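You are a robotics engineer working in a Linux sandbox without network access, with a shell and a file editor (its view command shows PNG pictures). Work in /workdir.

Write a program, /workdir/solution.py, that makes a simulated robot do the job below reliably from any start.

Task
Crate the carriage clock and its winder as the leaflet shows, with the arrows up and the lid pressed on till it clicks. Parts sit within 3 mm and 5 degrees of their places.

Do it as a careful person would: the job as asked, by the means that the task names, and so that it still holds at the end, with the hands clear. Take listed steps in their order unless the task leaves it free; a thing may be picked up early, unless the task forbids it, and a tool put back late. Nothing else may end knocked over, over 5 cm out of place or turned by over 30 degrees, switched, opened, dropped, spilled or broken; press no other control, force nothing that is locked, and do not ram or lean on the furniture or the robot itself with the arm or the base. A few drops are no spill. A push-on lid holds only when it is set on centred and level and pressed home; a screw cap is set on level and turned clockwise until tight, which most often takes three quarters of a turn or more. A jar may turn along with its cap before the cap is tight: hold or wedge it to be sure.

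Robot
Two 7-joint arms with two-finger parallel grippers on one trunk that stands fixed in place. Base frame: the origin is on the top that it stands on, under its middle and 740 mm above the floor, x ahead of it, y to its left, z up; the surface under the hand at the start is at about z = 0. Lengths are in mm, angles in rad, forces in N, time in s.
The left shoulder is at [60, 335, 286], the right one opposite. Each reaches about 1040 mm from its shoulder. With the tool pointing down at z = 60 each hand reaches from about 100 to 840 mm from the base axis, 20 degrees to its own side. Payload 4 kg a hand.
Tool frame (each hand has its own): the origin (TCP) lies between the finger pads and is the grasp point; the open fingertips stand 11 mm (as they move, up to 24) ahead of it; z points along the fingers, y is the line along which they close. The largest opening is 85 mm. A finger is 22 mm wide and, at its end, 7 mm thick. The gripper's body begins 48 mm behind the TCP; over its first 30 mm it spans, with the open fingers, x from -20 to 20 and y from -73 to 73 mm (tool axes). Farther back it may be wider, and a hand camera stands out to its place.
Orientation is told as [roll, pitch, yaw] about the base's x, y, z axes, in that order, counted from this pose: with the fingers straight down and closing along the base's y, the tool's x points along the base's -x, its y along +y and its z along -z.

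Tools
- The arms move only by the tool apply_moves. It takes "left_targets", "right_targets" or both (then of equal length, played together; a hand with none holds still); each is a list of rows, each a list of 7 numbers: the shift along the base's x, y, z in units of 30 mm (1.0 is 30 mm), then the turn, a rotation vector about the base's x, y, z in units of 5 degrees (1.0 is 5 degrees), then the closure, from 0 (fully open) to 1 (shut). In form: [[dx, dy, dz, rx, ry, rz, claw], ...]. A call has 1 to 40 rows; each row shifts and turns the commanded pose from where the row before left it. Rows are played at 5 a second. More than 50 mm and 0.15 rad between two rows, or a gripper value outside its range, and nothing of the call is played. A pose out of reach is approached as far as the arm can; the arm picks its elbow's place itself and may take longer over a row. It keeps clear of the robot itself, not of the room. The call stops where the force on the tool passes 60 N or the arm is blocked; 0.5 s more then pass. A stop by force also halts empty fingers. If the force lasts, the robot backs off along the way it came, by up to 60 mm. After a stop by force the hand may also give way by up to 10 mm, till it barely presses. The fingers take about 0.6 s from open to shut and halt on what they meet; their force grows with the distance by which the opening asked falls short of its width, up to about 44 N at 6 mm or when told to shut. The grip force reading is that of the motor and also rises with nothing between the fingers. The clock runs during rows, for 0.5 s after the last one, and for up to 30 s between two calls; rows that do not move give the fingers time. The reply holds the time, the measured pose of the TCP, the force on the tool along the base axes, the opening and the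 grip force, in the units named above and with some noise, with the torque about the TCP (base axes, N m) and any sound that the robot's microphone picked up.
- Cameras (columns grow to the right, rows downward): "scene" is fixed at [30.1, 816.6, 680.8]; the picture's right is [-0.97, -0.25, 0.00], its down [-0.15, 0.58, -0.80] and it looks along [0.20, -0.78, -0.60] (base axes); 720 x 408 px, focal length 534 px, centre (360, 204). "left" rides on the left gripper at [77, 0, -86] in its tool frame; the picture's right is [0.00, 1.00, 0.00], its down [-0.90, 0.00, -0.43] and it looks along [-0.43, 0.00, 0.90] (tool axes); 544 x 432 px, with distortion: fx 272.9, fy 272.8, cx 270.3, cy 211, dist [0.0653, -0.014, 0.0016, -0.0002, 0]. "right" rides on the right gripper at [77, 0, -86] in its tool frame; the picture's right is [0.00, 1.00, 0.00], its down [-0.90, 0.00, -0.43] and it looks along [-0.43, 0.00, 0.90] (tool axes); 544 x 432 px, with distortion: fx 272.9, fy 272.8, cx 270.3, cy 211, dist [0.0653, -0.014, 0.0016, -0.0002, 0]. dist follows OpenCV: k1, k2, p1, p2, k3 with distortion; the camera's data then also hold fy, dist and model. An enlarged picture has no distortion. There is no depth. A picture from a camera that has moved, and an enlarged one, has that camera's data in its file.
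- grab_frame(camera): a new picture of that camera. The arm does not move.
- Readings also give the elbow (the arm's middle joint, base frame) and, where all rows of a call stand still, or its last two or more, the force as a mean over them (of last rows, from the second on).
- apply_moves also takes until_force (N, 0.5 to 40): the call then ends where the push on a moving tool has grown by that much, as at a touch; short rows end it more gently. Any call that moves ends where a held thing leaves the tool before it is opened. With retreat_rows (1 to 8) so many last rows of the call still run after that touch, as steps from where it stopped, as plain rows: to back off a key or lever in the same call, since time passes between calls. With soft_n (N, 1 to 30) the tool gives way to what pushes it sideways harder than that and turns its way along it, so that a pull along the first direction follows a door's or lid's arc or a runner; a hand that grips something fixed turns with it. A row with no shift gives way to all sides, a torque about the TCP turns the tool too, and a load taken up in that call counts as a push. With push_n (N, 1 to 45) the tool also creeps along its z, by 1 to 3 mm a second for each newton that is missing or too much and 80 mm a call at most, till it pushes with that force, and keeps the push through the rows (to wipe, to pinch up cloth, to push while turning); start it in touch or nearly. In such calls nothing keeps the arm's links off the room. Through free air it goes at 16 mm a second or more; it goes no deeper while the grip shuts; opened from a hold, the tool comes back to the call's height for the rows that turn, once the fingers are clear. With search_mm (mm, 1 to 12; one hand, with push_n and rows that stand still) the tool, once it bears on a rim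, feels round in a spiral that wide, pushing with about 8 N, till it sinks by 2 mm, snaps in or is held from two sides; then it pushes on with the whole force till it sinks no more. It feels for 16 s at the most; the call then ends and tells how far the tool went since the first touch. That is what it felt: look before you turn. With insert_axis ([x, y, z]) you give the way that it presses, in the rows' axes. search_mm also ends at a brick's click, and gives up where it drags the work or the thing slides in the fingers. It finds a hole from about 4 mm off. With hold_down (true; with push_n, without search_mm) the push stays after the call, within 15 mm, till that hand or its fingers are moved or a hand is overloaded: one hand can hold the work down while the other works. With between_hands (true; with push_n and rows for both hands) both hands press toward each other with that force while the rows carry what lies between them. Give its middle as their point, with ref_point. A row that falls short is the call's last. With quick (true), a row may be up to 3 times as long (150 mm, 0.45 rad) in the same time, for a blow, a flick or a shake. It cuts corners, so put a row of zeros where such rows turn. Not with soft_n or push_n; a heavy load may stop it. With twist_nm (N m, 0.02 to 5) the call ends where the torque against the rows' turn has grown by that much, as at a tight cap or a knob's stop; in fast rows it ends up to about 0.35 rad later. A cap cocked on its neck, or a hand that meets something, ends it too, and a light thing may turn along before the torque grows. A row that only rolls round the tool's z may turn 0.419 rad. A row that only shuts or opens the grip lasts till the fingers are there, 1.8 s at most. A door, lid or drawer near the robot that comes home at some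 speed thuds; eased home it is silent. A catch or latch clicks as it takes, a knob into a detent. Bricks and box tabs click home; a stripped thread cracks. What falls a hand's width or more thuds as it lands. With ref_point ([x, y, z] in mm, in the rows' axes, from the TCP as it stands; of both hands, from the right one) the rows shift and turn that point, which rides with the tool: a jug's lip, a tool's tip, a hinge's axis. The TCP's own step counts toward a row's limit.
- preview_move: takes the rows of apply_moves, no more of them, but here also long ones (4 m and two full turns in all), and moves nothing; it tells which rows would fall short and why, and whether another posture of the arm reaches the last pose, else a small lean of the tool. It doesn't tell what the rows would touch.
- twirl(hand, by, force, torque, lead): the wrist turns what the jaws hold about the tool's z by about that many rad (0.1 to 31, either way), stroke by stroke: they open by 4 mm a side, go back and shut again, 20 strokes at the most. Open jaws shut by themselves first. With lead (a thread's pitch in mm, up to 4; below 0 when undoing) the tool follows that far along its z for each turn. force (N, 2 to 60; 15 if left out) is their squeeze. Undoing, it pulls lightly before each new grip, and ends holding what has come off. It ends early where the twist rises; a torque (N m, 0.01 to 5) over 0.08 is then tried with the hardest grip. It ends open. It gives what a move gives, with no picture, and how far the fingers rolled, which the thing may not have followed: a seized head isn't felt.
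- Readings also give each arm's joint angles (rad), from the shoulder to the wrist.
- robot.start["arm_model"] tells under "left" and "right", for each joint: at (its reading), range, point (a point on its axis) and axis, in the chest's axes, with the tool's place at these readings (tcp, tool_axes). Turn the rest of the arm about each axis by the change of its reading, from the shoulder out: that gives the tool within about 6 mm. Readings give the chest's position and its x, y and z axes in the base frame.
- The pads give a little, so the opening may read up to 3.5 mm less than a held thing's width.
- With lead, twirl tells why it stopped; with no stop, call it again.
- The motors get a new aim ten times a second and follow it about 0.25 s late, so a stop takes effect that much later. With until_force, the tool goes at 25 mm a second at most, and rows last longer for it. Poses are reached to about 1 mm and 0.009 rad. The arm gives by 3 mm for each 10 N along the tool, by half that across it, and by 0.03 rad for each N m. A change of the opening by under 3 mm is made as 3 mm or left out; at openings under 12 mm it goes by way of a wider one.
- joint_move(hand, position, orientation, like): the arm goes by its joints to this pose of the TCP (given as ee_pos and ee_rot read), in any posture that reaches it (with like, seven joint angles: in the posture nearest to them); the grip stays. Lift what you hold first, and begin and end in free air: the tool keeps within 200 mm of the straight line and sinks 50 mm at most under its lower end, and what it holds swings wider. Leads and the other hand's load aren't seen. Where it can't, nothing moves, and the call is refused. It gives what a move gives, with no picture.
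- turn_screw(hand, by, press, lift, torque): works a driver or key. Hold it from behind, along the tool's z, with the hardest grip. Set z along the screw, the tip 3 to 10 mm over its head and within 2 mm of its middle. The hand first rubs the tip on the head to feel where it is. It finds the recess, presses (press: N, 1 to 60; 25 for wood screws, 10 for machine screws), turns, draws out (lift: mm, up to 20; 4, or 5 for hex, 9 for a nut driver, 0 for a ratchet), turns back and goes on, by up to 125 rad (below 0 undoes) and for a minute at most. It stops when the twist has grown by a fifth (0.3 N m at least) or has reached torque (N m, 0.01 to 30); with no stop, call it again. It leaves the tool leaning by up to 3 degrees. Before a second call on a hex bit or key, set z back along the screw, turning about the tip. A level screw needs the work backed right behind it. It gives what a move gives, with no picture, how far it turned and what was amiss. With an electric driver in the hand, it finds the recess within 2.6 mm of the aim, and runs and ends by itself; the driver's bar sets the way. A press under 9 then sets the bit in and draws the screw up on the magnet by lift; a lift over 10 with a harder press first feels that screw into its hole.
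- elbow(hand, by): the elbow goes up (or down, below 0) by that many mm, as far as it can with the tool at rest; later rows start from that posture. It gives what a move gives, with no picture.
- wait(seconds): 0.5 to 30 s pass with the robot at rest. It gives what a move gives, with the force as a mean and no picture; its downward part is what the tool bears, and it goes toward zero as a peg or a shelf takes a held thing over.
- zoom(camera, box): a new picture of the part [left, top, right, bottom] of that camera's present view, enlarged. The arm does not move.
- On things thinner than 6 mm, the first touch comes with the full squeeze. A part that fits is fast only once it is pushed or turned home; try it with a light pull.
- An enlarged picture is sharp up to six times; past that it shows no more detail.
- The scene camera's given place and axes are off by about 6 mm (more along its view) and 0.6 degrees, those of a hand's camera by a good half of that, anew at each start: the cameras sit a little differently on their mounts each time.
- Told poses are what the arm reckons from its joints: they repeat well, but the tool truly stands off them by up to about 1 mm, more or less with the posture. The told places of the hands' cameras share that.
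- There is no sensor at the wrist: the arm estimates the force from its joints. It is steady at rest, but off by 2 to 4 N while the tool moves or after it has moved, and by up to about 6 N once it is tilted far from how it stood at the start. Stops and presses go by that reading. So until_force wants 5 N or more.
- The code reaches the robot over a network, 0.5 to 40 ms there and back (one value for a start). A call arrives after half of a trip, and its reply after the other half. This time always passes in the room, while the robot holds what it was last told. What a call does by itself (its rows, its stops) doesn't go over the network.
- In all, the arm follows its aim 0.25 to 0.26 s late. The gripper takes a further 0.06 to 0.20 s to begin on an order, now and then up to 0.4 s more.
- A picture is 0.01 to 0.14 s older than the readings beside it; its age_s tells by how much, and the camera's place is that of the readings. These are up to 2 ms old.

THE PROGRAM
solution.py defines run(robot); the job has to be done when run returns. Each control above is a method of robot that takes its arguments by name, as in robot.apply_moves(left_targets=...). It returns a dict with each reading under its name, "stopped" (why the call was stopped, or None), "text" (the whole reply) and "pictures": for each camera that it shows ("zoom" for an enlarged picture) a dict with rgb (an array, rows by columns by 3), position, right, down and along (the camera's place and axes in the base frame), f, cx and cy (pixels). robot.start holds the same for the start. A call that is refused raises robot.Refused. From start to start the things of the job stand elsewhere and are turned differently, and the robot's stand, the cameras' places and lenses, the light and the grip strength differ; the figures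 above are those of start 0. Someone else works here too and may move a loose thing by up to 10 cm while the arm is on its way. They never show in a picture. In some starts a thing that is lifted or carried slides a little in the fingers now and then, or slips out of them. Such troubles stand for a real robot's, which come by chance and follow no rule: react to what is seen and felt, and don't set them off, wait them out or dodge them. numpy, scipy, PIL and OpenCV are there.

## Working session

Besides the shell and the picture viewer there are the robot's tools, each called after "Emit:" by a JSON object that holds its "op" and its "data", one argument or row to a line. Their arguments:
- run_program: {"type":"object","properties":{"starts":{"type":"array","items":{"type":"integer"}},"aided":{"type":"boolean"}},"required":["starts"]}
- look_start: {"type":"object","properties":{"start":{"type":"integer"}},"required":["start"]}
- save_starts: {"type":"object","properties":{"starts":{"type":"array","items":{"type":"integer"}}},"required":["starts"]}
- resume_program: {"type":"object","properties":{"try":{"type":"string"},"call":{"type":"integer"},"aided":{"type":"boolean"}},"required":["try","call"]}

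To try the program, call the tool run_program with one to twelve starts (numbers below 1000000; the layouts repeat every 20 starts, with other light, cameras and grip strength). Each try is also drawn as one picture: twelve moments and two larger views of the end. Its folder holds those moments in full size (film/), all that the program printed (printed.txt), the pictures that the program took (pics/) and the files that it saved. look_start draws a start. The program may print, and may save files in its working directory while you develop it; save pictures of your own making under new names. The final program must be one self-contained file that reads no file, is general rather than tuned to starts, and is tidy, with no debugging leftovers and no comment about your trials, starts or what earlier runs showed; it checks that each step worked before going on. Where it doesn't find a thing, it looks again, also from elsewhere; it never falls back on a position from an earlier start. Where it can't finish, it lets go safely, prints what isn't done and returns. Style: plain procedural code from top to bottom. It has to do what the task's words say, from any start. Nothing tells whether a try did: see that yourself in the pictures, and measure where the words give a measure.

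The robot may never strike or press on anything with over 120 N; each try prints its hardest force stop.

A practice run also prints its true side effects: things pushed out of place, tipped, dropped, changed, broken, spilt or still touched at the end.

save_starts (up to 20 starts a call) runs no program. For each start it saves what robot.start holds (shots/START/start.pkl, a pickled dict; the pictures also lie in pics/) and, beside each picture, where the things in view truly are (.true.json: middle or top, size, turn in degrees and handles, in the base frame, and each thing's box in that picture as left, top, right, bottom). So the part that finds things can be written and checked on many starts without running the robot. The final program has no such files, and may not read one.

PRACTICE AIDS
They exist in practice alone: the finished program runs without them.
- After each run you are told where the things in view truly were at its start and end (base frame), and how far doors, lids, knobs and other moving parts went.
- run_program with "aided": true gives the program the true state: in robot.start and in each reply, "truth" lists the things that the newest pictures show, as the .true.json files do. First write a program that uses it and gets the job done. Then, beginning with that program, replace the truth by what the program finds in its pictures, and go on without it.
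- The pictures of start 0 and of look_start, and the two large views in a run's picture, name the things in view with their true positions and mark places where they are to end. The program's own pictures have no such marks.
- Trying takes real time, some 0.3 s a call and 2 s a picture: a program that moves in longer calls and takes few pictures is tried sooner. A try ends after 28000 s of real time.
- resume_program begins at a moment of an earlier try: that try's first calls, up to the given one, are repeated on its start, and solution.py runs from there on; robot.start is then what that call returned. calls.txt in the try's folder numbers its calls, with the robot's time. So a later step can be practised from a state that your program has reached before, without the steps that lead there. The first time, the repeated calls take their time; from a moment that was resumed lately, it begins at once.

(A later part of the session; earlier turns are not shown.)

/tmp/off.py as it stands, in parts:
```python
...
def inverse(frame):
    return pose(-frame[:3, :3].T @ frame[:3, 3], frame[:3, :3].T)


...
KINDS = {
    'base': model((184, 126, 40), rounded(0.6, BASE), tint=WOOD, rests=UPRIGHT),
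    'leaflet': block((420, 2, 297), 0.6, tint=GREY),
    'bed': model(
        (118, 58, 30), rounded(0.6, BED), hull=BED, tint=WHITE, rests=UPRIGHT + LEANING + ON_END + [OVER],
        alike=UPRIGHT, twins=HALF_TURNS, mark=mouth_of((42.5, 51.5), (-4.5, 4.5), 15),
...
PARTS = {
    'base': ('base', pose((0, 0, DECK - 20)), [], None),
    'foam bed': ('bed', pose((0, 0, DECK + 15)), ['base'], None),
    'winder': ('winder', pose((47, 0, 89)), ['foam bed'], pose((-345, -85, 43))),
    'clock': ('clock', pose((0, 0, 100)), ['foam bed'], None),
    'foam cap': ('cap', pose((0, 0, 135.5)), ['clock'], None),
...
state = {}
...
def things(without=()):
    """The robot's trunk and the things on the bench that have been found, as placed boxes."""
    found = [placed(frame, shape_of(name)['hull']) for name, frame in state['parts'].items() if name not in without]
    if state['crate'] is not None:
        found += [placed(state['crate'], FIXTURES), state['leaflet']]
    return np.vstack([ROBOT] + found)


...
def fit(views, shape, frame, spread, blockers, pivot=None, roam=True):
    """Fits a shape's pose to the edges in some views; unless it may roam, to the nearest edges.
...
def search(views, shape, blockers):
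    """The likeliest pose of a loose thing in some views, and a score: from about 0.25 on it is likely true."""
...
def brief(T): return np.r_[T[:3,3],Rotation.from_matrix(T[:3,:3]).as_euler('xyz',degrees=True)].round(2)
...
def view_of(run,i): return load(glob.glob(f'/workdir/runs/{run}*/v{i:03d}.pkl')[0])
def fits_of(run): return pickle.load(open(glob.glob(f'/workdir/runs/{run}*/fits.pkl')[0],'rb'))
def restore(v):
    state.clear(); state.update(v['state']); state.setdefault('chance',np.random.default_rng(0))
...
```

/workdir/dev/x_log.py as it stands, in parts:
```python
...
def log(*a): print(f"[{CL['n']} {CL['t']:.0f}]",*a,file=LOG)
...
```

```bash
cd /workdir; ls runs | tail -30; ls runs/064_start257 | head -20; ls runs/064_start257/film; ls runs/058_start242 | head
```

```text
058_start246
058_start247
058_start248
058_start249
058_start250
058_start251
058_start252
058_start253
059_start246
060_start246
061_start246
062_start254
062_start258
062_start259
062_start263
062_start265
062_start266
063_start258
064_start255
064_start256
064_start257
064_start260
064_start261
064_start262
064_start264
064_start267
064_start274
064_start278
064_start279
064_start285
calls.txt
film
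film.png
fits.pkl
log.txt
pics
printed.txt
solution.py
v001.pkl
v002.pkl
v003.pkl
v004.pkl
v005.pkl
v006.pkl
v007.pkl
v008.pkl
v009.pkl
v010.pkl
v011.pkl
v012.pkl
00_0s.png
01_46s.png
02_69s.png
03_105s.png
04_136s.png
05_193s.png
06_243s.png
07_334s.png
08_413s.png
09_570s.png
10_674s.png
11_796s.png
calls.txt
film
film.png
pics
printed.txt
solution.py
```

```bash
cd /workdir; cat dev/x_log.py; cat dev/x_res.py; cat dev/lg; cat dev/odd; cat dev/vs; cat dev/lidsite.py
```

```text
# ======== development logging
import pickle, time
np.set_printoptions(precision=2,suppress=True,linewidth=200)
LOG=open('log.txt','w',buffering=1); CL={'n':0,'t':0,'v':0,'res':[]}
def brief(T): return np.r_[T[:3,3],Rotation.from_matrix(T[:3,:3]).as_euler('xyz',degrees=True)].round(2)
def loc(T): return brief(inverse(state['crate'])@T) if state.get('crate') is not None else brief(T)
def log(*a): print(f"[{CL['n']} {CL['t']:.0f}]",*a,file=LOG)
class Spy:
    def __init__(s,r): s.r=r; s.start=r.start; s.Refused=r.Refused
    def __getattr__(s,k):
        def f(**kw):
            CL['n']+=1
            try: r=getattr(s.r,k)(**kw)
            except s.Refused as e: log('REFUSED',k,str(e)[:200]); raise
            CL['t']=r.get('t',CL['t'])
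            if k not in('zoom','grab_frame'):
                h=kw.get('hand') or ('left' if 'left_targets' in kw else 'right')
                extra=[l[:150] for l in r['text'].split('\n') if l and not l.startswith(('left_','right_','chest','t:','left joints','right joints','stops so far','Played','played','Pictures','pictures'))]
                p=np.array(r[h+'_ee_pos']); p=carry(inverse(state['crate']),p) if state.get('crate') is not None else p
                log('   ',k[:5],h[0],p.round(1),'F',r[h+'_contact_force'],'o',r[h+'_opening'],{a:b for a,b in kw.items() if a in('until_force','push_n')} or '','STOP'*bool(r['stopped']),extra or '')
            return r
        return f
def wrap(name,show):
    f=globals()[name]
    def g(*a,**k):
        t=time.process_time(); r=f(*a,**k); m=show(r,*a,**k)
        if m is not None: log(name,m,f'{time.process_time()-t:.1f}s' if time.process_time()-t>1 else '')
        return r
    globals()[name]=g
def _look(v,robot,hand,points=None):
    CL['v']+=1; v['id']=CL['v']
    q=dict(v,rgb=cv2.imencode('.jpg',v['rgb'].astype(np.uint8),[1,96,cv2.IMWRITE_JPEG_SAMPLING_FACTOR,cv2.IMWRITE_JPEG_SAMPLING_FACTOR_444])[1].ravel(),who=hand,state={k:({a:b for a,b in x.items() if a!='lens'} if k in HANDS else x) for k,x in state.items()})
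    pickle.dump(q,open(f"v{CL['v']:03d}.pkl",'wb'))
wrap('look',_look)
FITS=[]
def _fit(r,views,shape,frame,spread,blockers,pivot=None,roam=True):
    import sys
    who=sys._getframe(2).f_code.co_name
    if who=='refit': who=sys._getframe(4).f_code.co_name
    if who in('search','<listcomp>','calibrate') or who=='right_way_round' and (r[1]<.45 or shape['size'][2]>5): return None
    FITS.append(dict(who=who,views=[v.get('id') for v in views],shape={k:shape[k] for k in('size','solids','edges')},frame=frame,spread=spread,blockers=blockers.astype(np.float32),pivot=pivot,result=r))
    if sys._getframe(2).f_code.co_name=='refit': CL['tries']=CL.get('tries',[])+[(len(FITS)-1,round(float(r[1]),2),r[2],r[0])]; CL['who']=who; CL['from']=frame; return None
    return f"#{len(FITS)-1} {who} v{[v.get('id') for v in views]} sup {r[1]:.2f} n {r[2]} d {np.round(apart(frame,r[0]),2)} {loc(r[0])}"
wrap('fit',_fit)
def _refit(r,views,name,*a,**k):
    T=CL.pop('tries'); P=state['parts'][name]; k=[t for t in T if t[3] is P] or T
    return f"#{k[0][0]} {CL['who']} v{[v.get('id') for v in views]} {'' if r else 'UNSEEN '}sup {[t[1] for t in T]} n {k[0][2]} d {np.round(apart(CL['from'],P),1)} {loc(P).round(1)}"
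wrap('refit',_refit)
wrap('search',lambda r,views,shape,b:f"{shape['size']} v{[v.get('id') for v in views]} {r[1]:.2f} {loc(r[0])}")
wrap('calibrate',lambda r,robot,hand:f"{hand} {r}")
_plans=plans
def plans(name):
    for k,r in enumerate(_plans(name)):
        if r[0]: log('plan',f"{name} tier {k} n {len(r[0])} final {r[1]} {r[0][0][0]} w {r[0][0][2]} o {r[0][0][3]} slant {slant(state['parts'][name]@r[0][0][1]):.0f}/{slant(r[0][0][4]@r[0][0][1]):.0f} goal {loc(r[0][0][4])}")
        yield r
import warnings; warnings.simplefilter('ignore')
wrap('travel',lambda r,*a:None if r else 'FAILED')
wrap('lower',lambda r,robot,hand,h,*a:f"to {h:.1f} F {state[hand]['force']} o {state[hand]['opening']} part {loc(state[hand]['at']@state[hand]['grip']).round(1)}")
for _n in ('inspect','pick','slides_in','drops_on','clicks_home','pressed_down'): wrap(_n,lambda r,*a,**k:f"-> {r}")
def _mp(r,robot,name,skip):
    CL['res'].append(name.replace('foam ','').replace(' panel','').replace('post ','p')+':'+r[0]); return f"{name} ==> {r}"
wrap('move_part',_mp)
_run=run
def run(robot):
    try: _run(Spy(robot))
    finally:
        pickle.dump(FITS,open('fits.pkl','wb')); print(' '.join(CL['res']),'t',round(CL['t']),'pics',CL['v'],'cpu',round(time.process_time()))

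def resume_state(robot,run,vid):
    import glob
    q=pickle.load(open(glob.glob(f'/workdir/runs/{run}*/v{vid:03d}.pkl')[0],'rb'))
    state.clear(); state.update(q['state']); state.setdefault('chance',np.random.default_rng(0))
    for h in HANDS:
        p=robot.grab_frame(camera=h)['pictures'][h]
        state[h]['lens']=dict(rgb=p['rgb'],f=p['f'],centre=np.array([p['cx'],p['cy']]))
    note(robot.start)
#!/bin/bash
# lg RUN [from-regex] [lines] [all]
f=$(ls -d /workdir/runs/$1*/log.txt | head -1)
if [ -n "$4" ]; then cat $f; else grep -v "^\[[0-9 ]*\]     \(joint\|apply\).* o [0-9.]* *\({[^}]*}\)\? *$" $f; fi | sed -n "/${2:-.}/,\$p" | sed 's/  */ /g; s/\[ /[/g; s/ \]/]/g; s/\. / /g' | cut -c1-190 | head -${3:-60}
#!/bin/bash
# unusual events of runs
for r in /workdir/runs/$1*; do echo "$(basename $r) $(tail -1 $r/printed.txt)"; grep -h "STOP\|REFUSED\|FAILED\|UNSEEN\|heard\|-> False\|==> \(again\|stuck\)" $r/log.txt | grep -v "o 0.0 {'until_force': 8} STOP\|'push_n': 25} *\['heard: snap" | sed 's/  */ /g; s/the commanded pose.*//' | cut -c1-150 | head -${2:-12}; done
#!/usr/bin/env python3
# vs RUN cols id id ... (fK = fit K first view)
import sys
exec(open('/tmp/off.py').read())
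run,cols=sys.argv[1],int(sys.argv[2]); ims=[]
for a in sys.argv[3:]:
    if a[0]=='f': ims+=showfit(run,int(a[1:]),1,slice(0,1))
    elif a[0]=='F': ims+=showfit(run,int(a[1:]),1)
    else: ims.append(np.clip(view_of(run,int(a))['rgb'],0,255).astype(np.uint8))
sheet(ims,cols)
import sys,glob,os,cv2,numpy as np
out=sys.argv[1]; ims=[]
for d in sys.argv[2:]:
    calls=[l.split()[-1] for l in open(d+'/calls.txt')]
    pics=sorted(glob.glob(d+'/pics/*_zoom.png'),key=lambda p:int(os.path.basename(p).split('_')[0]))
    z=[i for i,c in enumerate(calls) if c=='zoom']
    trip=[i for i in z if calls[i:i+3]==['zoom']*3 and calls[i-1]!='zoom']
    k=z.index(trip[-1])
    im=cv2.imread(pics[len(pics)-len(z)+k]); im=cv2.resize(im,(480,381))
    cv2.putText(im,d.split('start')[1]+f' sites {len(trip)}',(5,22),0,0.7,(0,255,255),2); ims.append(im)
    print(d,len(pics),len(z),'site looks',len(trip))
while len(ims)%4: ims.append(ims[0]*0)
cv2.imwrite(out,np.vstack([np.hstack(ims[i:i+4]) for i in range(0,len(ims),4)]))
```

```bash
cd /workdir; ls shots | head -3; f=$(ls shots/*/pics/*scene*.true.json | head -1); head -c 1200 $f; echo; ls runs | grep -c .; for r in runs/06[24]_start*; do echo -n "$(basename $r): "; grep -h "see_part" $r/log.txt | grep -E "\[.*(6[89]|70|99|100|101|13[456])\.[0-9]? " | sed 's/.*d \[[^]]*\]//; s/  */ /g' | head -0; echo; done | head -0; dev/lg 064_start257 "." 110
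```

```text
0
1
10
{"time_s": 0.0, "things": [{"name": "foam bed", "centre": [290.0, 240.0, 29.0], "size": [118.0, 58.0, 30.0], "yaw": -90.0, "tilt": 0, "foot_top_z": [14.0, 44.0], "box": [265, 262, 323, 331]}, {"name": "carriage clock", "centre": [430.0, 413.0, 50.0], "size": [62.0, 40.0, 72.0], "yaw": 91.0, "tilt": 0, "foot_top_z": [14.0, 86.0], "box": [132, 320, 188, 388]}, {"name": "clock winder", "centre": [200.0, 375.0, 43.0], "size": [24.0, 7.0, 50.0], "yaw": -90.0, "tilt": 0, "foot_top_z": [18.0, 68.0], "box": [318, 350, 326, 376]}, {"name": "foam cap", "centre": [152.0, 8.0, 26.0], "size": [84.0, 58.0, 23.0], "yaw": 36.0, "tilt": 0, "foot_top_z": [14.0, 37.0], "box": [378, 211, 399, 242]}, {"name": "corner post", "centre": [385.0, 200.0, 78.0], "size": [20.0, 20.0, 119.0], "yaw": -90.0, "tilt": 0, "foot_top_z": [18.0, 137.0], "box": [236, 217, 260, 274]}, {"name": "corner post", "centre": [385.0, 265.0, 78.0], "size": [20.0, 20.0, 119.0], "yaw": -90.0, "tilt": 0, "foot_top_z": [18.0, 137.0], "box": [218, 242, 245, 301]}, {"name": "corner post", "centre": [385.0, 330.0, 78.0], "size": [20.0, 20.0, 119.0], "yaw": -90.0, "tilt": 0, "foot_top_z": [18.0, 137.0], "box": [198, 270, 227, 331]}, {"na
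253
[5 7] calibrate left True 
[6 7] calibrate right True 
[9 18] search (184, 126, 40) v[3] 0.80 [334.99 80.86 34.37 0.28 -0.35 -90.05] 
[11 20] fit #0 find_crate v[4] sup 1.00 n 252 d [0.67 0.09] [0.56 -0.09 33.65 0.03 -0.01 0.09] 
[13 24] search (118, 58, 30) v[5] 0.83 [-209.68 4.63 33.13 -177.9 3.38 -179.96] 1.7s
[13 24] search (62, 40, 72) v[5] 0.50 [-407.34 50.71 45.35 -53.4 89.62 -58.98] 1.1s
[13 24] search (84, 58, 23) v[5] 0.60 [-175.68 -159.47 25.25 2.24 19.22 -88.06] 
[13 24] search (176, 118, 34) v[5] 0.00 [-61.92 83.46 65.7 -0.71 5.49 107.77] 
[15 30] search (176, 118, 34) v[6] 0.61 [377.42 -55.58 32.05 -0.25 0.46 -13.7] 
[15 30] fit #1 find_leaflet v[5, 6] sup 0.98 n 57 d [0.9 0.36] [19.75 254.87 132.46 -26.99 -0.34 -0.12] 
[19 37] search (118, 58, 30) v[7, 8] 1.08 [-209.77 5.07 28.87 -0.2 -0.15 -0.02] 3.4s
[19 37] fit #2 evidence v[7, 8] sup 1.00 n 211 d [0.3 0.23] [-209.67 4.79 28.91 -0.16 0.07 -0.01] 
[19 37] fit #3 evidence v[] sup 0.00 n 0 d [0 0.] [-209.77 5.07 28.87 179.8 -0.15 -0.02] 
[19 37] fit #4 evidence v[7, 8] sup 1.00 n 260 d [0.33 0.17] [-209.71 4.8 28.69 -0.13 -0.06 -0.15] 
[19 37] fit #5 evidence v[7, 8] sup 0.00 n 208 d [0 0.] [-209.77 5.08 28.86 0.17 0.15 179.98] 
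[19 37] inspect -> True 3.8s
[19 37] plan foam bed tier 0 n 114 final True right w 58 o 80.0 slant 0/0 goal [0 0 69 0 0 0.]
[24 46] fit #6 see_site v[9, 10, 11] sup 0.92 n 323 d [0.46 0.2] [0.39 -0.07 -0.25 0.03 0.15 0.13] 
[27 50] refit #7 see_part v[12] sup [0.99] n 181 d [0.4 0.4] [-209.5 4.9 28.6 0 0.2 0.1] 
[32 54] refit #8 see_part v[13] sup [0.96] n 190 d [0.3 0.1] [-209.3 4.7 28.5 0.1 0.1 0.1] 
[36 59] refit #9 see_load v[14] sup [0.98] n 173 d [0.3 0.2] [-210.6 4.8 73.4 -0.1 0.1 -0.] 
[36 59] pick -> True 
[39 63] refit #10 see_load v[15] sup [0.98] n 174 d [0.1 0.1] [0.6 0.2 92.8 0.2 0.1 0.] 
[41 66] lower to 68.8 F [0.7 -0.8 1.1] o 53.5 part [0.6 -0.9 69 0 0 0.] 
[42 66] refit #11 see_load v[16] sup [0.98] n 161 d [0 0.] [0.6 -0.9 69 0.1 0.1 0.] 
[42 66] slides_in -> True 
[45 69] refit #12 see_part v[17] sup [1.0] n 167 d [0.6 0.2] [0.5 -0.6 68.3 0.2 0.1 -0.] 
[45 69] move_part foam bed ==> placed 
[45 69] plan winder tier 0 n 18 final True left w 24 o 46.0 slant 15/15 goal [47 0 89 0 0 0.]
[53 88] fit #13 see_site v[18, 19, 20] sup 0.87 n 241 d [0.94 0.28] [0.36 -0.33 -0.81 0.21 0.03 -0.19] 
[55 91] refit #14 see_part v[21] sup [0.96] n 77 d [0.5 0.3] [-345.2 -85.3 42.6 -0.2 0.2 -0.1] 
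[59 94] refit #15 see_part v[22] sup [0.99] n 77 d [0.4 0.7] [-345 -85.6 42.5 -0.9 0.2 -0.2] 
[63 99] refit #16 see_load v[23] sup [0.98] n 81 d [0.2 0.6] [-344.8 -86.1 87.3 -0.3 -0.5 -0.6] 
[63 99] pick -> True 
[66 103] refit #17 see_load v[24] sup [1.0] n 81 d [0.1 0.1] [47.8 -0.9 126.2 0.4 -0.1 -0.2] 
[72 111] lower to 102.2 F [1.3 -0.3 1.] o 24.1 part [47.3 -0.6 102 0.2 0.2 -0.1] 
[73 111] refit #18 see_load v[25] sup [0.97] n 68 d [0.3 0.6] [47.3 -0.2 102.1 0.7 0.2 -0.3] 
[74 113] lower to 96.2 F [0.8 0.7 0.9] o 24.1 part [47.4 -0 96.5 0.7 0.2 -0.3] 
[75 113] refit #19 see_load v[26] sup [0.97] n 64 d [0.1 0.3] [47.4 -0 96.4 1 0.3 -0.4] 
[76 114] lower to 88.2 F [1.8 0.1 2.1] o 24.1 part [47.1 -0.2 88.8 1 0.3 -0.4] 
[76 114] slides_in -> True 
[79 116] refit #20 see_part v[27] sup [0.88, 0.86, 0.85] n 72 d [0.7 0.5] [47.2 -0.3 87.8 0.6 0.3 -0.2] 
[79 116] move_part winder ==> placed 
[84 128] search (62, 40, 72) v[28, 29] 0.62 [-403.36 49.78 50.32 -1.48 0.59 -6.39] 2.8s
[84 128] fit #23 evidence v[28, 29] sup 0.94 n 162 d [0.51 0.27] [-403.77 50.47 49.65 -0.1 -0.19 -6.3] 
[84 128] fit #24 evidence v[28, 29] sup 0.55 n 102 d [0.48 0.01] [-403.17 50.61 50.13 0.17 -0.06 173.73] 
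[84 128] fit #25 evidence v[28] sup 0.24 n 81 d [0.65 0.04] [-403.31 43.63 49.1 -66.16 88.59 -72.46] 
[84 128] fit #26 evidence v[28] sup 0.61 n 51 d [1.46 0.43] [-403.41 42.4 49.08 62.72 -88.67 110.58] 
[84 128] fit #27 evidence v[] sup 0.00 n 0 d [0 0.] [-403.32 50.62 47.25 -179.78 -0.58 173.68] 
[84 128] fit #28 evidence v[] sup 0.00 n 0 d [0 0.] [-403.32 50.62 47.25 179.78 0.58 -6.32] 
[84 128] fit #29 evidence v[29] sup 0.38 n 81 d [0.75 0.06] [-406.19 44.18 49.32 -52.09 -88.17 45.64] 
[84 128] fit #30 evidence v[29] sup 0.51 n 66 d [1.89 0.44] [-406.89 42.7 49.1 50.8 88.19 -135.17] 
[84 128] inspect -> True 4.0s
[84 128] plan clock tier 0 n 40 final True left w 40 o 62.0 slant 0/0 goal [0 0 100 0 0 0.]
[90 139] fit #31 see_site v[30, 31, 32] sup 0.92 n 309 d [1.42 0.35] [0.93 -0 -1.07 -0.04 0.05 0.34] 
[94 146] refit #32 see_part v[33] sup [0.87, 0.88, 0.88] n 203 d [0.4 0.5] [-403.4 50.3 49.7 -0.4 -0.1 -6.6] 
[100 152] refit #35 see_part v[34] sup [0.88, 0.87, 0.88] n 213 d [0.5 0.2] [-403.9 50.2 49.8 -0.4 -0 -6.8] 
[104 157] refit #38 see_load v[35] sup [0.93, 0.93] n 208 d [0.2 0.7] [-405 50.2 95.6 -0.3 0.2 -7.2] 
[104 157] pick -> True 
[108 163] refit #40 see_load v[36] sup [0.91, 0.91] n 209 d [0.2 0.1] [0.8 -0.3 136.8 -0.2 0 0.2] 
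[110 167] lower to 112.9 F [1 0.1 -2.9] o 39.9 part [1.1 0.5 113.1 -0.2 0 0.4] 
[111 167] refit #42 see_load v[37] sup [0.93, 0.91] n 190 d [0.6 0.4] [0.6 0.6 113.4 -0.1 0.4 0.3] 
[112 169] lower to 106.9 F [1.3 0.3 -1.6] o 39.9 part [0.5 0.5 107.7 -0.1 0.4 0.3] 
[113 169] refit #45 see_load v[38] sup [0.69, 0.88, 0.88] n 155 d [3.3 3.7] [0.2 0.3 104.4 -0.5 4 0.5] 
[114 170] lower to 98.9 F [0 1.3 4.4] o 39.9 part [0.5 0.9 101.1 -0.4 3.7 0.6] 
[114 170] slides_in -> True 
[117 174] refit #48 see_part v[39] sup [0.86, 0.91, 0.91] n 145 d [1.4 0.3] [0.1 0.2 100 -0.2 -0.2 0.6] 
[117 174] move_part clock ==> placed 1.5s
[122 187] search (84, 58, 23) v[40, 41] 0.94 [-176.81 -159.66 24.34 0.09 19.4 -90.1] 2.0s
[122 187] fit #50 evidence v[] sup 0.00 n 0 d [0 0.] [-176.81 -159.66 24.34 0.09 19.4 -90.1] 
[122 187] fit #51 evidence v[40, 41] sup 0.00 n 282 d [0 0.] [-176.81 -159.66 24.34 -179.91 19.4 -90.1] 
[122 187] inspect -> True 2.2s
[122 187] plan foam cap tier 0 n 20 final True right w 58 o 80.0 slant 11/30 goal [0 0 135.5 0 0 180.]
[129 201] fit #52 see_site v[42, 43, 44] sup 0.91 n 321 d [0.68 0.9] [0.46 0.27 0.42 -0.03 0.03 0.9] 
[131 204] refit #53 see_part v[45] sup [1.0] n 132 d [1.6 0.5] [-176.9 -161 23.4 0.2 19 -89.7] 
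[134 206] refit #54 see_part v[46] sup [1.0] n 132 d [0.4 0.1] [-176.9 -161.4 23.4 0.2 18.9 -89.7] 
[138 211] refit #55 see_load v[47] sup [1.0] n 106 d [0.4 0.2] [-176.8 -161.2 68.2 0.2 18.8 -89.7] 
[138 211] pick -> True 
[141 215] refit #56 see_load v[48] sup [0.96] n 108 d [0.7 0.2] [0 0.3 166 -0 -0.4 -178.9] 
[147 222] lower to 146.4 F [0.7 -1.8 0.1] o 53.9 part [0.4 -0.1 146.8 -0.2 0.1 -179.] 
[150 224] refit #57 drops_on v[49] sup [1.0] n 132 d [1.2 0.3] [-0.4 -0 135.2 0 0.2 -179.1] 
[150 224] drops_on -> True 
[153 226] refit #58 see_part v[50] sup [1.0] n 132 d [1.2 0.2] [-0.3 0.2 135.1 0.1 0 -179.] 
[153 226] move_part foam cap ==> placed 
[153 226] plan post 1 tier 0 n 355 final True left w 20 o 42.0 slant 0/0 goal [72 43 89.5 0 0 0.]
[161 240] fit #59 see_site v[51, 52, 53] sup 0.97 n 291 d [0.71 0.39] [-0.37 0.08 -0.6 0.28 0.09 -0.25] 
[163 243] refit #60 see_part v[54] sup [0.97] n 192 d [0.5 0.2] [-169.7 100.3 77.2 -0.1 0.1 0.1] 
[169 248] refit #61 see_part v[55] sup [0.88, 0.88, 0.92] n 189 d [0.2 0.2] [-169.7 100.1 77.2 0 0.2 0.1] 
[173 253] refit #64 see_load v[56] sup [0.96] n 191 d [0.3 0.4] [-169.3 100.3 123.3 0.2 0.3 -0.] 
[173 253] pick -> True 
[175 256] refit #66 see_load v[57] sup [0.86, 0.94] n 180 d [0.4 0.3] [72.5 41.4 130.6 0.4 -0.2 -0.5] 
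[181 264] lower to 107.0 F [0.8 0.9 0.] o 19.9 part [72.5 42.1 105.9 0.1 -0.2 -0.1] 
[182 264] refit #67 see_load v[58] sup [0.94] n 158 d [0.6 0.6] [72.5 42.7 105.9 0.7 -0.1 -0.2] 
[183 266] lower to 101.0 F [-0.6 0.9 0.7] o 19.9 part [72.2 42.9 100.6 0.8 -0.1 -0.2] 
[184 266] refit #68 see_load v[59] sup [0.97] n 157 d [0.2 0.3] [72.2 43.2 100.6 1 -0.1 -0.3] 
[185 267] lower to 89.0 F [-0.2 0 0.6] o 19.9 part [72.5 43 89.2 0.9 -0.1 -0.3] 
[185 267] slides_in -> True 
[188 269] refit #69 see_part v[60] sup [0.87, 0.88, 0.89] n 186 d [0.9 0.3] [72.8 42.5 89 0 0.2 -0.3] 
[188 269] move_part post 1 ==> placed 
[188 269] plan post 2 tier 0 n 178 final True left w 20 o 42.0 slant 0/0 goal [-72 43 89.5 0 0 0.]
[193 272] fit #72 see_site v[61, 62, 63] sup 0.96 n 279 d [1.31 0.28] [0.11 -0.4 -1.25 0.22 0.12 -0.12] 
[195 274] refit #73 see_part v[64] sup [0.91, 0.91] n 189 d [0.3 0.3] [-234.9 100.3 77.4 -0.1 0.3 -0.1] 
[201 280] refit #75 see_part v[65] sup [0.9, 0.9] n 189 d [0.1 0.1] [-234.8 100.3 77.5 -0.1 0.2 -0.1] 
[205 284] refit #77 see_load v[66] sup [0.96] n 192 d [0.1 0.3] [-235.1 100.2 122.7 0.1 0.6 0.2] 
[205 284] pick -> True 
[207 286] refit #79 see_load v[67] sup [0.88, 0.93] n 173 d [0.8 0.4] [-70.8 42.1 130.3 0.5 -0 -0.3] 
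[213 294] lower to 106.6 F [0.6 1.2 0.2] o 19.9 part [-71.4 42.5 106.6 -0.1 0.1 -0.2] 
[214 294] refit #80 see_load v[68] sup [0.9, 0.89] n 149 d [0.5 0.7] [-71.5 43 106.5 0.7 0.1 -0.2] 
[215 296] lower to 100.6 F [0.5 0.5 0.1] o 19.9 part [-71.6 43.3 100.4 0.7 0.1 -0.2] 
[216 296] refit #82 see_load v[69] sup [0.93, 0.9] n 147 d [0.3 0.4] [-71.6 43.6 100.3 1 0.1 -0.3] 
```

```bash
cd /workdir; cat dev/y_off.py | head -60; dev/lg 064_start257 "post 4 ==>" 130 | cut -c1-170
```

```text
# offline helpers
import pickle,glob,json,time,sys
from PIL import Image
np.set_printoptions(precision=2,suppress=True,linewidth=170)
NONE=np.zeros((0,15))
def load(f,opening=None):
    q=pickle.load(open(f,'rb'))
    if 'at' in q: 
        v=dict(q); v['rgb']=(cv2.imdecode(q['rgb'],1) if q['rgb'].ndim==1 else q['rgb']).astype(np.float32); return v
    v=dict(q); v.update(rgb=q['rgb'].astype(np.float32),at=pose(q['position'],np.c_[q['right'],q['down'],q['along']]),centre=np.array([q['cx'],q['cy']]))
    v['hand']=moved(q['tool'][None],gripper(opening))[0] if opening is not None else NONE
    return v
def draw(v,items,zoom=2,blockers=NONE,gain=1.):
    im=cv2.resize(np.clip(v['rgb']*gain,0,255).astype(np.uint8),None,fx=zoom,fy=zoom,interpolation=cv2.INTER_CUBIC)
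    for sh,fr,col in items:
        p,_=seen_edges(v,sh,fr,np.vstack([blockers,v['hand']]))
        for u in project(v,p)[0]: cv2.circle(im,tuple(int(round(c*8)) for c in (u+.5)*zoom-.5),10,col,-1,cv2.LINE_AA,3)
    return im
def sheet(ims,cols,out='/tmp/m1.png'):
    h=max(i.shape[0] for i in ims); w=max(i.shape[1] for i in ims); M=np.zeros((h*((len(ims)+cols-1)//cols),w*cols,3),np.uint8)
    for k,i in enumerate(ims): M[k//cols*h:k//cols*h+i.shape[0],k%cols*w:k%cols*w+i.shape[1]]=i
    Image.fromarray(M).save(out)
def brief(T): return np.r_[T[:3,3],Rotation.from_matrix(T[:3,:3]).as_euler('xyz',degrees=True)].round(2)
def truths(s):
    T=[]
    for c in ('scene','left','right'): T+=json.load(open(f'/workdir/shots/{s%20}/pics/000_{c}.true.json'))['things']
    return {t['name']:t for t in T}
def view_of(run,i): return load(glob.glob(f'/workdir/runs/{run}*/v{i:03d}.pkl')[0])
def fits_of(run): return pickle.load(open(glob.glob(f'/workdir/runs/{run}*/fits.pkl')[0],'rb'))
def restore(v):
    state.clear(); state.update(v['state']); state.setdefault('chance',np.random.default_rng(0))
def showfit(run,k,zoom=1,which=None):
    f=fits_of(run)[k]; sh=f['shape']
    return [draw(view_of(run,i),[(sh,f['result'][0],(255,0,255))],zoom,f['blockers']) for i in f['views'][which or slice(None)]]
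def prof(v,frame,a,b,w=(0,0,0),thr=4,res=0.05):
    from scipy.ndimage import gaussian_filter1d as g
    from scipy.signal import find_peaks
    a=np.array(a,float);b=np.array(b,float);L=np.linalg.norm(b-a);s=np.arange(0,L,res); acc=0
    for k in np.linspace(-1,1,15):
        u=project(v,carry(frame,a+np.outer(s/L,b-a)+k*np.array(w)))[0]
        acc=acc+cv2.remap(v['rgb'],u[None].astype(np.float32),None,cv2.INTER_CUBIC)[0]/15
    d=g(acc,0.12/res,axis=0,order=1)/res; m=np.linalg.norm(d,axis=1)
    pk,_=find_peaks(m,height=thr,prominence=thr); i=np.argmax(abs(b-a))
    return [(round(float((a+(b-a)*s[k]/L)[i]),2),int(np.sign(d[k].sum())*m[k])) for k in pk]
def ortho(v,frame,o,u,w,U,W,res=8,gain=1.,tick=5):
    a,b=np.meshgrid(np.arange(U[0],U[1],1/res),np.arange(W[1],W[0],-1/res))
    P=np.array(o,float)+a[...,None]*np.array(u)+b[...,None]*np.array(w)
    im=np.clip(gain*cv2.remap(v['rgb'],project(v,carry(frame,P))[0].astype(np.float32),None,cv2.INTER_CUBIC),0,255).astype(np.uint8)
    for x in range(int(np.ceil(U[0]/tick))*tick,int(U[1]),tick):
        for y in range(int(np.ceil(W[0]/tick))*tick,int(W[1]),tick):
            cv2.circle(im,(int((x-U[0])*res),int((W[1]-y)*res)),2 if x%(2*tick)==0 and y%(2*tick)==0 else 1,(0,255,255) if x*y else (255,0,0),-1)
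    return im
[287 376] move_part post 4 ==> placed 
[287 376] plan far panel tier 0 n 8 final True left w 5 o 27.0 slant 0/0 goal [0 43 101 0 0 0.]
[292 382] fit #114 see_site v[91, 92, 93] sup 0.97 n 590 d [1.18 0.31] [0.57 -0.98 -0.35 -0.11 -0.01 -0.29] 
[294 384] refit #115 see_part v[94] sup [1.0] n 69 d [1 0.2] [210.7 59.3 61 -0.1 -0.1 -0.2] 
[300 390] refit #116 see_part v[95] sup [1.0] n 69 d [0.2 0.2] [210.5 59.3 60.8 -0.2 -0 -0.2] 
[305 395] refit #117 see_load v[96, 97] sup [0.94, 0.92] n 90 d [0.4 0.4] [210.8 59.7 104.3 0.2 -0.1 -0.4] 
[305 395] pick -> True 
[308 396] refit #119 see_load v[98, 99] sup [0.99] n 90 d [0.1 0.2] [1.4 87.4 213.6 -0.1 -0 -0.] 
[314 406] lower to 189.6 F [1 0.9 1.] o 4.9 part [0.5 42.3 188.8 -0.2 0.1 -0.4] 
[316 406] refit #120 see_load v[100, 101] sup [0.89, 0.92] n 76 d [0.4 0.5] [0.4 42 188.8 -0.6 0.3 -0.5] 
[317 408] lower to 183.6 F [-0.1 0.6 1.5] o 4.9 part [1 42.2 183.8 -0.6 0.2 -0.7] 
[319 408] refit #122 see_load v[102, 103] sup [0.89, 0.9] n 76 d [0 0.1] [1 42.2 183.8 -0.6 0.1 -0.6] 
[320 413] lower to 115.6 F [-0.3 0.9 1.] o 4.9 part [0.6 42.2 114.4 -0.6 0.2 -0.6] 
[320 413] slides_in -> True 
[324 422] apply l [-11.7 43.6 171.8] F [0.6, 0.7, 1.6] o 0.0 {'until_force': 8} STOP ["stopped in row 28 (left hand): the force on the tool changed by as much as was aske
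[325 423] pressed_down -> True 
[325 423] move_part far panel ==> placed 
[325 423] plan near panel tier 0 n 8 final True left w 5 o 27.0 slant 0/0 goal [-0 -43 101 0 0 0.]
[330 426] fit #124 see_site v[104, 105, 106] sup 0.97 n 558 d [0.96 0.3] [0.63 -0.3 -0.67 -0.05 0.01 -0.29] 
[332 429] refit #125 see_part v[107] sup [1.0] n 69 d [1.2 0.3] [210.7 114 60.8 -0.2 -0.1 -0.2] 
[335 431] refit #126 see_part v[108] sup [1.0] n 69 d [0.4 0.1] [210.9 114.2 60.5 -0.3 -0.2 -0.2] 
[340 436] refit #127 see_load v[109, 110] sup [0.92, 0.91] n 90 d [0.1 0.4] [211 114.6 107 0 -0.1 -0.3] 
[340 436] pick -> True 
[344 440] refit #130 see_load v[111, 112] sup [0.94, 0.96] n 90 d [0.6 0.2] [1 -88.4 213.3 -0.4 -0 -0.2] 
[350 449] lower to 189.4 F [0.6 0.7 0.3] o 4.9 part [0.7 -43 189.7 0.4 -0 -0.3] 
[352 449] refit #131 see_load v[113, 114] sup [0.96] n 78 d [0.2 0.4] [0.5 -43.1 189.6 0 0.1 -0.5] 
[353 451] lower to 183.4 F [0.8 1.3 0.5] o 4.9 part [0.3 -43.4 183.7 0 0.1 -0.5] 
[355 451] refit #132 see_load v[115, 116] sup [0.9, 0.9] n 74 d [0.1 0.2] [0.3 -43.4 183.7 -0.1 0.1 -0.6] 
[356 456] lower to 115.4 F [-0.9 0.6 1.1] o 4.9 part [0.1 -43.1 114.6 -0.1 0.1 -0.6] 
[356 456] slides_in -> True 
[360 466] apply l [-12.1 -42.3 172.1] F [0.9, 0.7, 1.9] o 0.0 {'until_force': 8} STOP ["stopped in row 28 (left hand): the force on the tool changed by as much as was ask
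[361 467] pressed_down -> True 
[361 467] move_part near panel ==> placed 
[361 467] plan left panel tier 0 n 24 final True right w 5 o 27.0 slant 0/0 goal [-72 0 101 0 0 90.]
[371 484] fit #134 see_site v[117, 118, 119] sup 0.97 n 571 d [0.82 0.07] [0.63 -0.29 -0.44 0.02 -0.01 0.06] 
[373 487] refit #135 see_part v[120] sup [0.97] n 124 d [0.4 0.4] [354.9 59.8 61.3 0 0.3 0.1] 
[378 492] refit #136 see_part v[121] sup [0.97] n 124 d [0.2 0.1] [355 59.8 61.1 -0 0.2 0.1] 
[383 497] refit #137 see_load v[122, 123] sup [0.92, 0.92] n 148 d [0.4 0.2] [354.5 60 107.1 0.1 0.4 0.] 
[383 497] pick -> True 
[387 501] refit #139 see_load v[124, 125] sup [0.92, 0.92] n 147 d [0.2 0.2] [-116.6 -1.3 213 -0.2 0.2 90.1] 
[393 511] lower to 189.5 F [0.9 -1.1 1.] o 4.9 part [-71.1 -0.3 189.6 0 -0.2 90.1] 
[395 511] refit #141 see_load v[126, 127] sup [0.77, 0.73, 0.58] n 133 d [0.4 0.2] [-71 0.1 189.6 -0.1 -0.4 90.2] 
[396 513] lower to 183.5 F [0.4 -0.3 0.] o 4.9 part [-70.9 0.1 183.6 -0.1 -0.4 90.2] 
[398 513] refit #144 see_load v[128, 129] sup [0.79, 0.71, 0.67] n 124 d [0.1 0.2] [-70.7 0.1 183.7 -0.2 -0.5 90.4] 
[399 519] lower to 100.5 F [-0.2 -1.2 3.7] o 4.9 part [-71.3 0.4 101.3 -0 -0.2 90.4] 
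[399 519] slides_in -> True 
[403 526] apply r [-71.9 -1.3 171.8] F [0.2, -3.3, 0.1] o 0.0 {'until_force': 8} STOP ["stopped in row 15 (right hand): the force on the tool changed by as much as was as
[404 527] pressed_down -> True 
[404 527] move_part left panel ==> placed 1.0s
[404 527] plan right panel tier 0 n 28 final True right w 5 o 27.0 slant 0/0 goal [72 0 101 0 0 90.]
[409 530] fit #147 see_site v[130, 131, 132] sup 0.98 n 569 d [0.21 0.22] [0.07 0 -0.2 0.02 0.04 -0.22] 
[411 533] refit #148 see_part v[133] sup [0.96] n 124 d [0.5 0.3] [354.8 114.6 61.2 0 0.2 0.] 
[415 536] refit #149 see_part v[134] sup [0.97] n 124 d [0.1 0.3] [354.8 114.6 61.2 -0.1 0.4 0.2] 
[420 541] refit #150 see_load v[135, 136] sup [0.91, 0.91] n 147 d [0.5 0.2] [354.6 115.1 106.3 0 0.4 0.1] 
[420 541] pick -> True 
[421 545] joint r [117.7 -0.2 263.3] F [0.7, -1.3, -2.2] o 0.0 STOP ['heard: thud', 'stopped (right hand): the held thing left the tool; the commanded pose is now the mea
[421 545] travel FAILED 
[423 547] move_part right panel ==> lost 
[427 556] refit #152 inspect v[137, 138] UNSEEN sup [0.09, 0.3, 0.32, 0.34] n 290 d [0 0.] [117.7 -0.1 61.2 0 -0.3 89.4] 
[427 556] inspect -> False 
[432 566] search (76, 5, 94) v[139, 140] 0.42 [117.92 58.89 65.16 0.21 -7.67 88.39] 1.4s
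[432 566] inspect -> True 1.5s
[432 566] move_part right panel ==> stuck 
[437 577] refit #156 inspect v[141, 142] UNSEEN sup [0.22, 0.32, 0.42, 0.39] n 299 d [0 0.] [117.9 58.9 65.2 0.2 -7.7 88.4] 
[437 577] inspect -> False 
[443 589] search (76, 5, 94) v[143, 144] 0.63 [118.74 85.36 59.8 -0.19 -0.01 -93.26] 1.4s
[443 589] inspect -> True 1.6s
[443 589] plan right panel tier 0 n 24 final True right w 5 o 27.0 slant 0/0 goal [72 0 101 0 0 -90.]
[448 594] fit #160 see_site v[145, 146, 147] sup 0.97 n 576 d [0.56 0.21] [-0.15 0.44 -0.32 -0.04 0.02 -0.2] 
[451 596] refit #164 see_part v[148] sup [0.65, 0.79, 0.83, 0.95] n 124 d [11.6 4.8] [118.5 73.9 61 0 -4.7 -92.2] 
[451 596] move_part right panel ==> again 
[451 596] plan right panel tier 0 n 24 final True right w 5 o 27.0 slant 5/0 goal [72 0 101 0 0 -90.]
[455 607] fit #165 see_site v[149, 150, 151] sup 0.96 n 570 d [0.28 0.26] [0.16 -0.05 -0.23 0.05 0.01 -0.25] 
[458 609] refit #169 see_part v[152] sup [0.65, 0.8, 0.84, 0.93] n 124 d [13 1.3] [119.3 86.8 61.1 -0.1 -3.4 -92.2] 
[458 609] move_part right panel ==> again 
[458 609] plan right panel tier 0 n 28 final True right w 5 o 27.0 slant 3/0 goal [72 0 101 0 0 -90.]
[463 619] fit #170 see_site v[153, 154, 155] sup 0.97 n 576 d [0.85 0.3] [-0.07 0.79 -0.3 0.01 0.04 -0.3] 
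[465 621] refit #174 see_part v[156] sup [0.77, 0.77, 0.81, 0.92] n 124 d [11.8 2.7] [118.8 75 61.4 -0.1 -6.2 -92.4] 
[465 621] move_part right panel ==> again 
[465 621] plan right panel tier 0 n 18 final True right w 5 o 27.0 slant 6/0 goal [72 0 101 0 0 -90.]
[469 622] fit #175 see_site v[157, 158, 159] sup 0.96 n 576 d [0.76 0.19] [-0.03 0.6 -0.46 -0.03 -0.02 -0.18] 
[472 632] refit #178 see_part v[160] sup [0.67, 0.78, 0.95] n 124 d [11.6 0.8] [119.4 86.6 61.1 -0.1 -7 -92.4] 
[472 632] move_part right panel ==> again 
[472 632] plan right panel tier 0 n 26 final True right w 5 o 27.0 slant 7/0 goal [72 0 101 0 0 -90.]
[480 646] fit #179 see_site v[161, 162, 163] sup 0.96 n 658 d [0.59 0.48] [-0.25 0.49 -0.22 0.07 0.24 -0.41] 
[482 648] refit #180 see_part v[164] sup [0.99] n 71 d [1.3 1.1] [119.6 87.4 60.2 -1.2 -6.7 -92.1] 
[488 653] refit #182 see_part v[165] sup [0.86, 1.0] n 71 d [2.8 1.7] [119.9 88.6 57.6 -1.2 -5 -92.] 
[493 658] refit #184 see_load v[166, 167] sup [0.77, 0.95] n 90 d [6.4 2.9] [119.5 88.8 96.5 -1.5 -4 -92.4] 
[493 658] pick -> True 
[496 660] refit #185 see_load v[168, 169] sup [0.97] n 93 d [0.2 0.4] [117.6 -0.5 214 -0.6 -0.1 -90.2] 
[499 666] lower to 189.5 F [1 1.3 2.] o 4.9 part [71.9 0.2 189.6 -0.2 0 -90.2] 
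[501 666] refit #186 see_load v[170, 171] sup [0.92] n 77 d [0 0.1] [71.9 0.1 189.6 -0.2 0 -90.1] 
[502 668] lower to 183.5 F [2.2 1.4 9.2] o 4.9 part [72.7 0.9 186.9 -0.1 -0.1 -90.2] 
[504 668] refit #187 see_load v[172, 173] sup [0.9] n 76 d [0.7 0.4] [72.4 1.5 186.6 -0.4 -0.1 -90.5] 
[504 668] slides_in -> False 
[508 670] refit #189 see_load v[174, 175] sup [0.76, 0.95] n 93 d [2.6 2.1] [116.2 -2.6 212.5 -0.9 -1.9 -90.3] 
[514 680] lower to 189.5 F [0.4 0.4 0.8] o 4.9 part [72 -0.5 189.2 -0.1 -0.2 -90.4] 
[516 680] refit #190 see_load v[176, 177] sup [0.94] n 79 d [0.1 0.] [72 -0.4 189.2 -0.1 -0.2 -90.4] 
[517 681] lower to 183.5 F [-0.3 0.4 6.5] o 4.9 part [72.9 -0.9 186.7 0.1 -0.6 -90.4] 
[519 681] refit #191 see_load v[178, 179] sup [0.94] n 83 d [0.3 0.3] [72.6 -0.9 186.7 -0.2 -0.6 -90.5] 
[520 684] apply l [72.5 9.1 220.6] F [0.9, 1.8, 3.6] o 4.9 {'until_force': 14} STOP ["stopped in row 12 (left hand): the force on the tool changed by as much as was asked
[520 684] lower to 100.5 F [0.9 1.8 3.6] o 4.9 part [73.3 9.4 161.7 -0 0.8 -90.2] 
[520 684] slides_in -> False 
[524 687] refit #192 see_load v[180, 181] UNSEEN sup [0.19, 0.25, 0.61, 0.36] n 149 d [0 0.] [117.4 -0.2 213.1 -0.2 0 -90.6] 
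[526 687] refit #196 see_load v[182, 183] UNSEEN sup [0.3, 0.23, 0.62, 0.42] n 91 d [0 0.] [117.4 -0.2 213.1 -0.2 0 -90.6] 
[528 687] refit #200 see_load v[184, 185] UNSEEN sup [0.29, 0.26, 0.61, 0.64] n 90 d [0 0.] [117.4 -0.2 213.1 -0.2 0 -90.6] 
[531 689] refit #204 see_load v[186, 187] UNSEEN sup [0.18, 0.21, 0.27, 0.64] n 151 d [0 0.] [119.1 87.8 94.4 -1 -6.6 -92.] 
[533 689] refit #208 see_load v[188, 189] UNSEEN sup [0.17, 0.22, 0.26, 0.67] n 151 d [0 0.] [119.1 87.8 94.4 -1 -6.6 -92.] 
[535 689] refit #212 see_load v[190, 191] UNSEEN sup [0.18, 0.23, 0.27, 0.63] n 151 d [0 0.] [119.1 87.8 94.4 -1 -6.6 -92.] 
[536 692] lower to 66.1 F [0.6 1.3 0.7] o 4.9 part [119.9 87.8 67.2 -1 -6.6 -92.] 
[537 694] lower to 58.1 F [0.3 0.7 0.8] o 4.9 part [119.9 87.7 57.6 -1 -6.6 -92.] 
[539 696] move_part right panel ==> lost 1.6s
[543 706] refit #216 inspect v[192, 193] UNSEEN sup [0.16, 0.23, 0.26, 0.36] n 312 d [0 0.] [119.9 87.7 65.1 -1 -6.6 -92.] 
[543 706] inspect -> False 
[547 713] search (76, 5, 94) v[194, 195] 0.45 [117.21 49.04 63.58 2.65 -4 -92.96] 1.5s
[547 713] inspect -> True 1.6s
[547 713] plan right panel tier 0 n 8 final True left w 5 o 27.0 slant 34/30 goal [72 0 101 0 0 -90.]
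[552 727] fit #220 see_site v[196, 197, 198] sup 0.98 n 697 d [1.29 0.27] [-0.15 0.97 -0.84 0.09 0.14 -0.22] 
[557 743] refit #224 see_part v[199] sup [0.5, 0.83, 0.83, 1.0] n 36 d [13.4 1.6] [117.1 40.4 73.8 2.2 -5.5 -92.6] 
[557 743] move_part right panel ==> again 
[557 743] move_part right panel ==> stuck 
[561 757] refit #225 inspect v[200, 201] UNSEEN sup [0.19, 0.49, 0.68, 0.68] n 306 d [0 0.] [117.1 40.4 73.8 2.2 -5.5 -92.6] 
[561 757] inspect -> False 
[565 762] search (76, 5, 94) v[202, 203] 0.41 [121.02 44.4 63.6 7.13 -5.03 -92.82] 1.5s
[565 762] inspect -> True 1.6s
[565 762] plan right panel tier 1 n 2 final True right w 5 o 19.0 slant 35/32 goal [72 0 101 0 0 -90.]
[581 787] fit #229 see_site v[204, 205, 206] sup 0.93 n 506 d [0.6 0.24] [0.26 0.53 -0.07 0.15 0.07 -0.18] 
[584 790] refit #230 see_part v[207] UNSEEN sup [0.22, 0.39, 0.64, 0.51] n 177 d [0 0.] [121 44.4 63.6 7.1 -5 -92.8] 
[584 790] move_part right panel ==> lost 1.3s
```

```bash
cd /workdir; cat > /tmp/capm.py <<'E'
exec(open('/tmp/off.py').read())
import re
for run in sys.argv[1:]:
    out=[]
    for l in open(f'/workdir/runs/{run}/log.txt'):
        m=re.search(r'fit #(\d+) see_site v\[(\d+), (\d+), (\d+)\]',l)
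        if not m: continue
        v=view_of(run,int(m[2])); restore(v)
        if np.linalg.norm(state['parts']['foam cap'][:3,3]-state['crate'][:3,3]-135*Z)>8: continue
        site=fits_of(run)[int(m[1])]['result'][0]
        fr,s,n=fit([v],KINDS['cap'],site@PARTS['foam cap'][1],(1.5,1.5,0.1,0.1,0.1,1),things(['foam cap']))
        b=brief(inverse(site)@fr)
        if n>60 and s>.85: out.append(f"{m[2]}:({b[0]:.1f},{b[1]:.1f},{b[5]:.1f})")
    print(run,' '.join(out if run.endswith('257') else out[-4:]))
E
OMP_NUM_THREADS=1 python3 -W ignore /tmp/capm.py $(ls runs | grep -E '^06[24]_')
```

```text
062_start254 131:(-1.4,-0.3,1.1) 144:(-1.2,0.0,0.9) 157:(-1.9,0.3,0.8) 172:(-1.5,0.2,0.9)
062_start258 
062_start259 106:(-1.9,0.9,1.0) 119:(-1.4,1.0,1.1) 132:(-1.5,1.0,1.0) 147:(-1.7,1.0,0.9)
062_start263 135:(-0.5,0.3,0.5) 148:(-0.3,0.5,0.6) 161:(-0.2,0.6,0.5) 176:(-0.4,0.6,0.5)
062_start265 122:(-1.4,0.1,-0.3) 135:(-1.4,0.3,0.1) 148:(-1.2,0.2,-0.1) 163:(-1.2,0.4,-0.1)
062_start266 126:(-0.4,0.6,0.4) 139:(-0.9,0.5,0.6) 152:(-0.6,0.8,0.3) 167:(-0.4,0.5,0.5)
064_start255 116:(1.2,1.1,0.4) 129:(1.4,0.8,0.4) 142:(1.4,0.6,0.9) 157:(1.6,0.8,0.5)
064_start256 114:(-0.5,-1.0,0.7) 127:(-0.6,-0.8,0.7) 140:(-0.7,-0.9,0.6) 155:(-0.4,-0.6,0.6)
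064_start257 51:(0.5,0.3,0.7) 61:(0.5,0.2,0.7) 71:(0.4,0.4,1.1) 81:(0.2,0.1,0.5) 91:(0.4,0.3,1.0) 104:(0.5,-0.1,0.7) 117:(0.3,0.4,0.8) 130:(0.4,0.0,0.9) 145:(0.6,-0.1,0.8) 149:(0.5,-0.1,0.9) 161:(0.3,0.1,0.7) 204:(0.1,2.1,0.2)
064_start260 105:(-1.1,2.4,-0.3) 118:(-1.2,2.3,-0.1) 131:(-1.2,2.0,-0.2) 146:(-1.3,2.3,-0.2)
064_start261 105:(1.1,-0.0,0.6) 118:(1.4,0.4,0.9) 131:(1.2,0.2,0.3) 146:(1.3,-0.1,0.5)
064_start262 140:(-0.8,-0.1,0.1) 153:(-0.4,-0.2,0.2) 166:(-0.5,0.2,-0.2) 181:(-0.5,-0.1,0.2)
064_start264 110:(-1.6,0.3,1.2) 123:(-1.1,0.6,1.2) 136:(-1.0,0.8,0.8) 151:(-1.1,0.7,1.0)
064_start267 94:(0.3,1.1,0.3) 107:(0.5,0.5,0.0) 120:(0.5,-0.1,0.2) 148:(0.1,0.8,0.3)
064_start274 119:(0.4,0.5,-0.4) 132:(0.2,0.8,-0.3) 145:(-0.1,0.8,-0.5) 160:(0.1,0.8,-0.4)
064_start278 114:(-1.7,-0.8,0.1) 127:(-1.4,-0.8,0.1) 140:(-1.4,-0.6,0.0) 155:(-1.4,-0.7,0.2)
064_start279 117:(0.8,-0.8,-0.7) 130:(0.8,-0.8,-0.8) 145:(0.8,-0.8,-0.7) 152:(0.9,-0.7,-0.7)
064_start285 120:(1.6,1.0,0.5) 133:(1.7,1.2,0.6) 146:(1.7,1.4,0.3) 161:(1.7,1.1,0.6)
```

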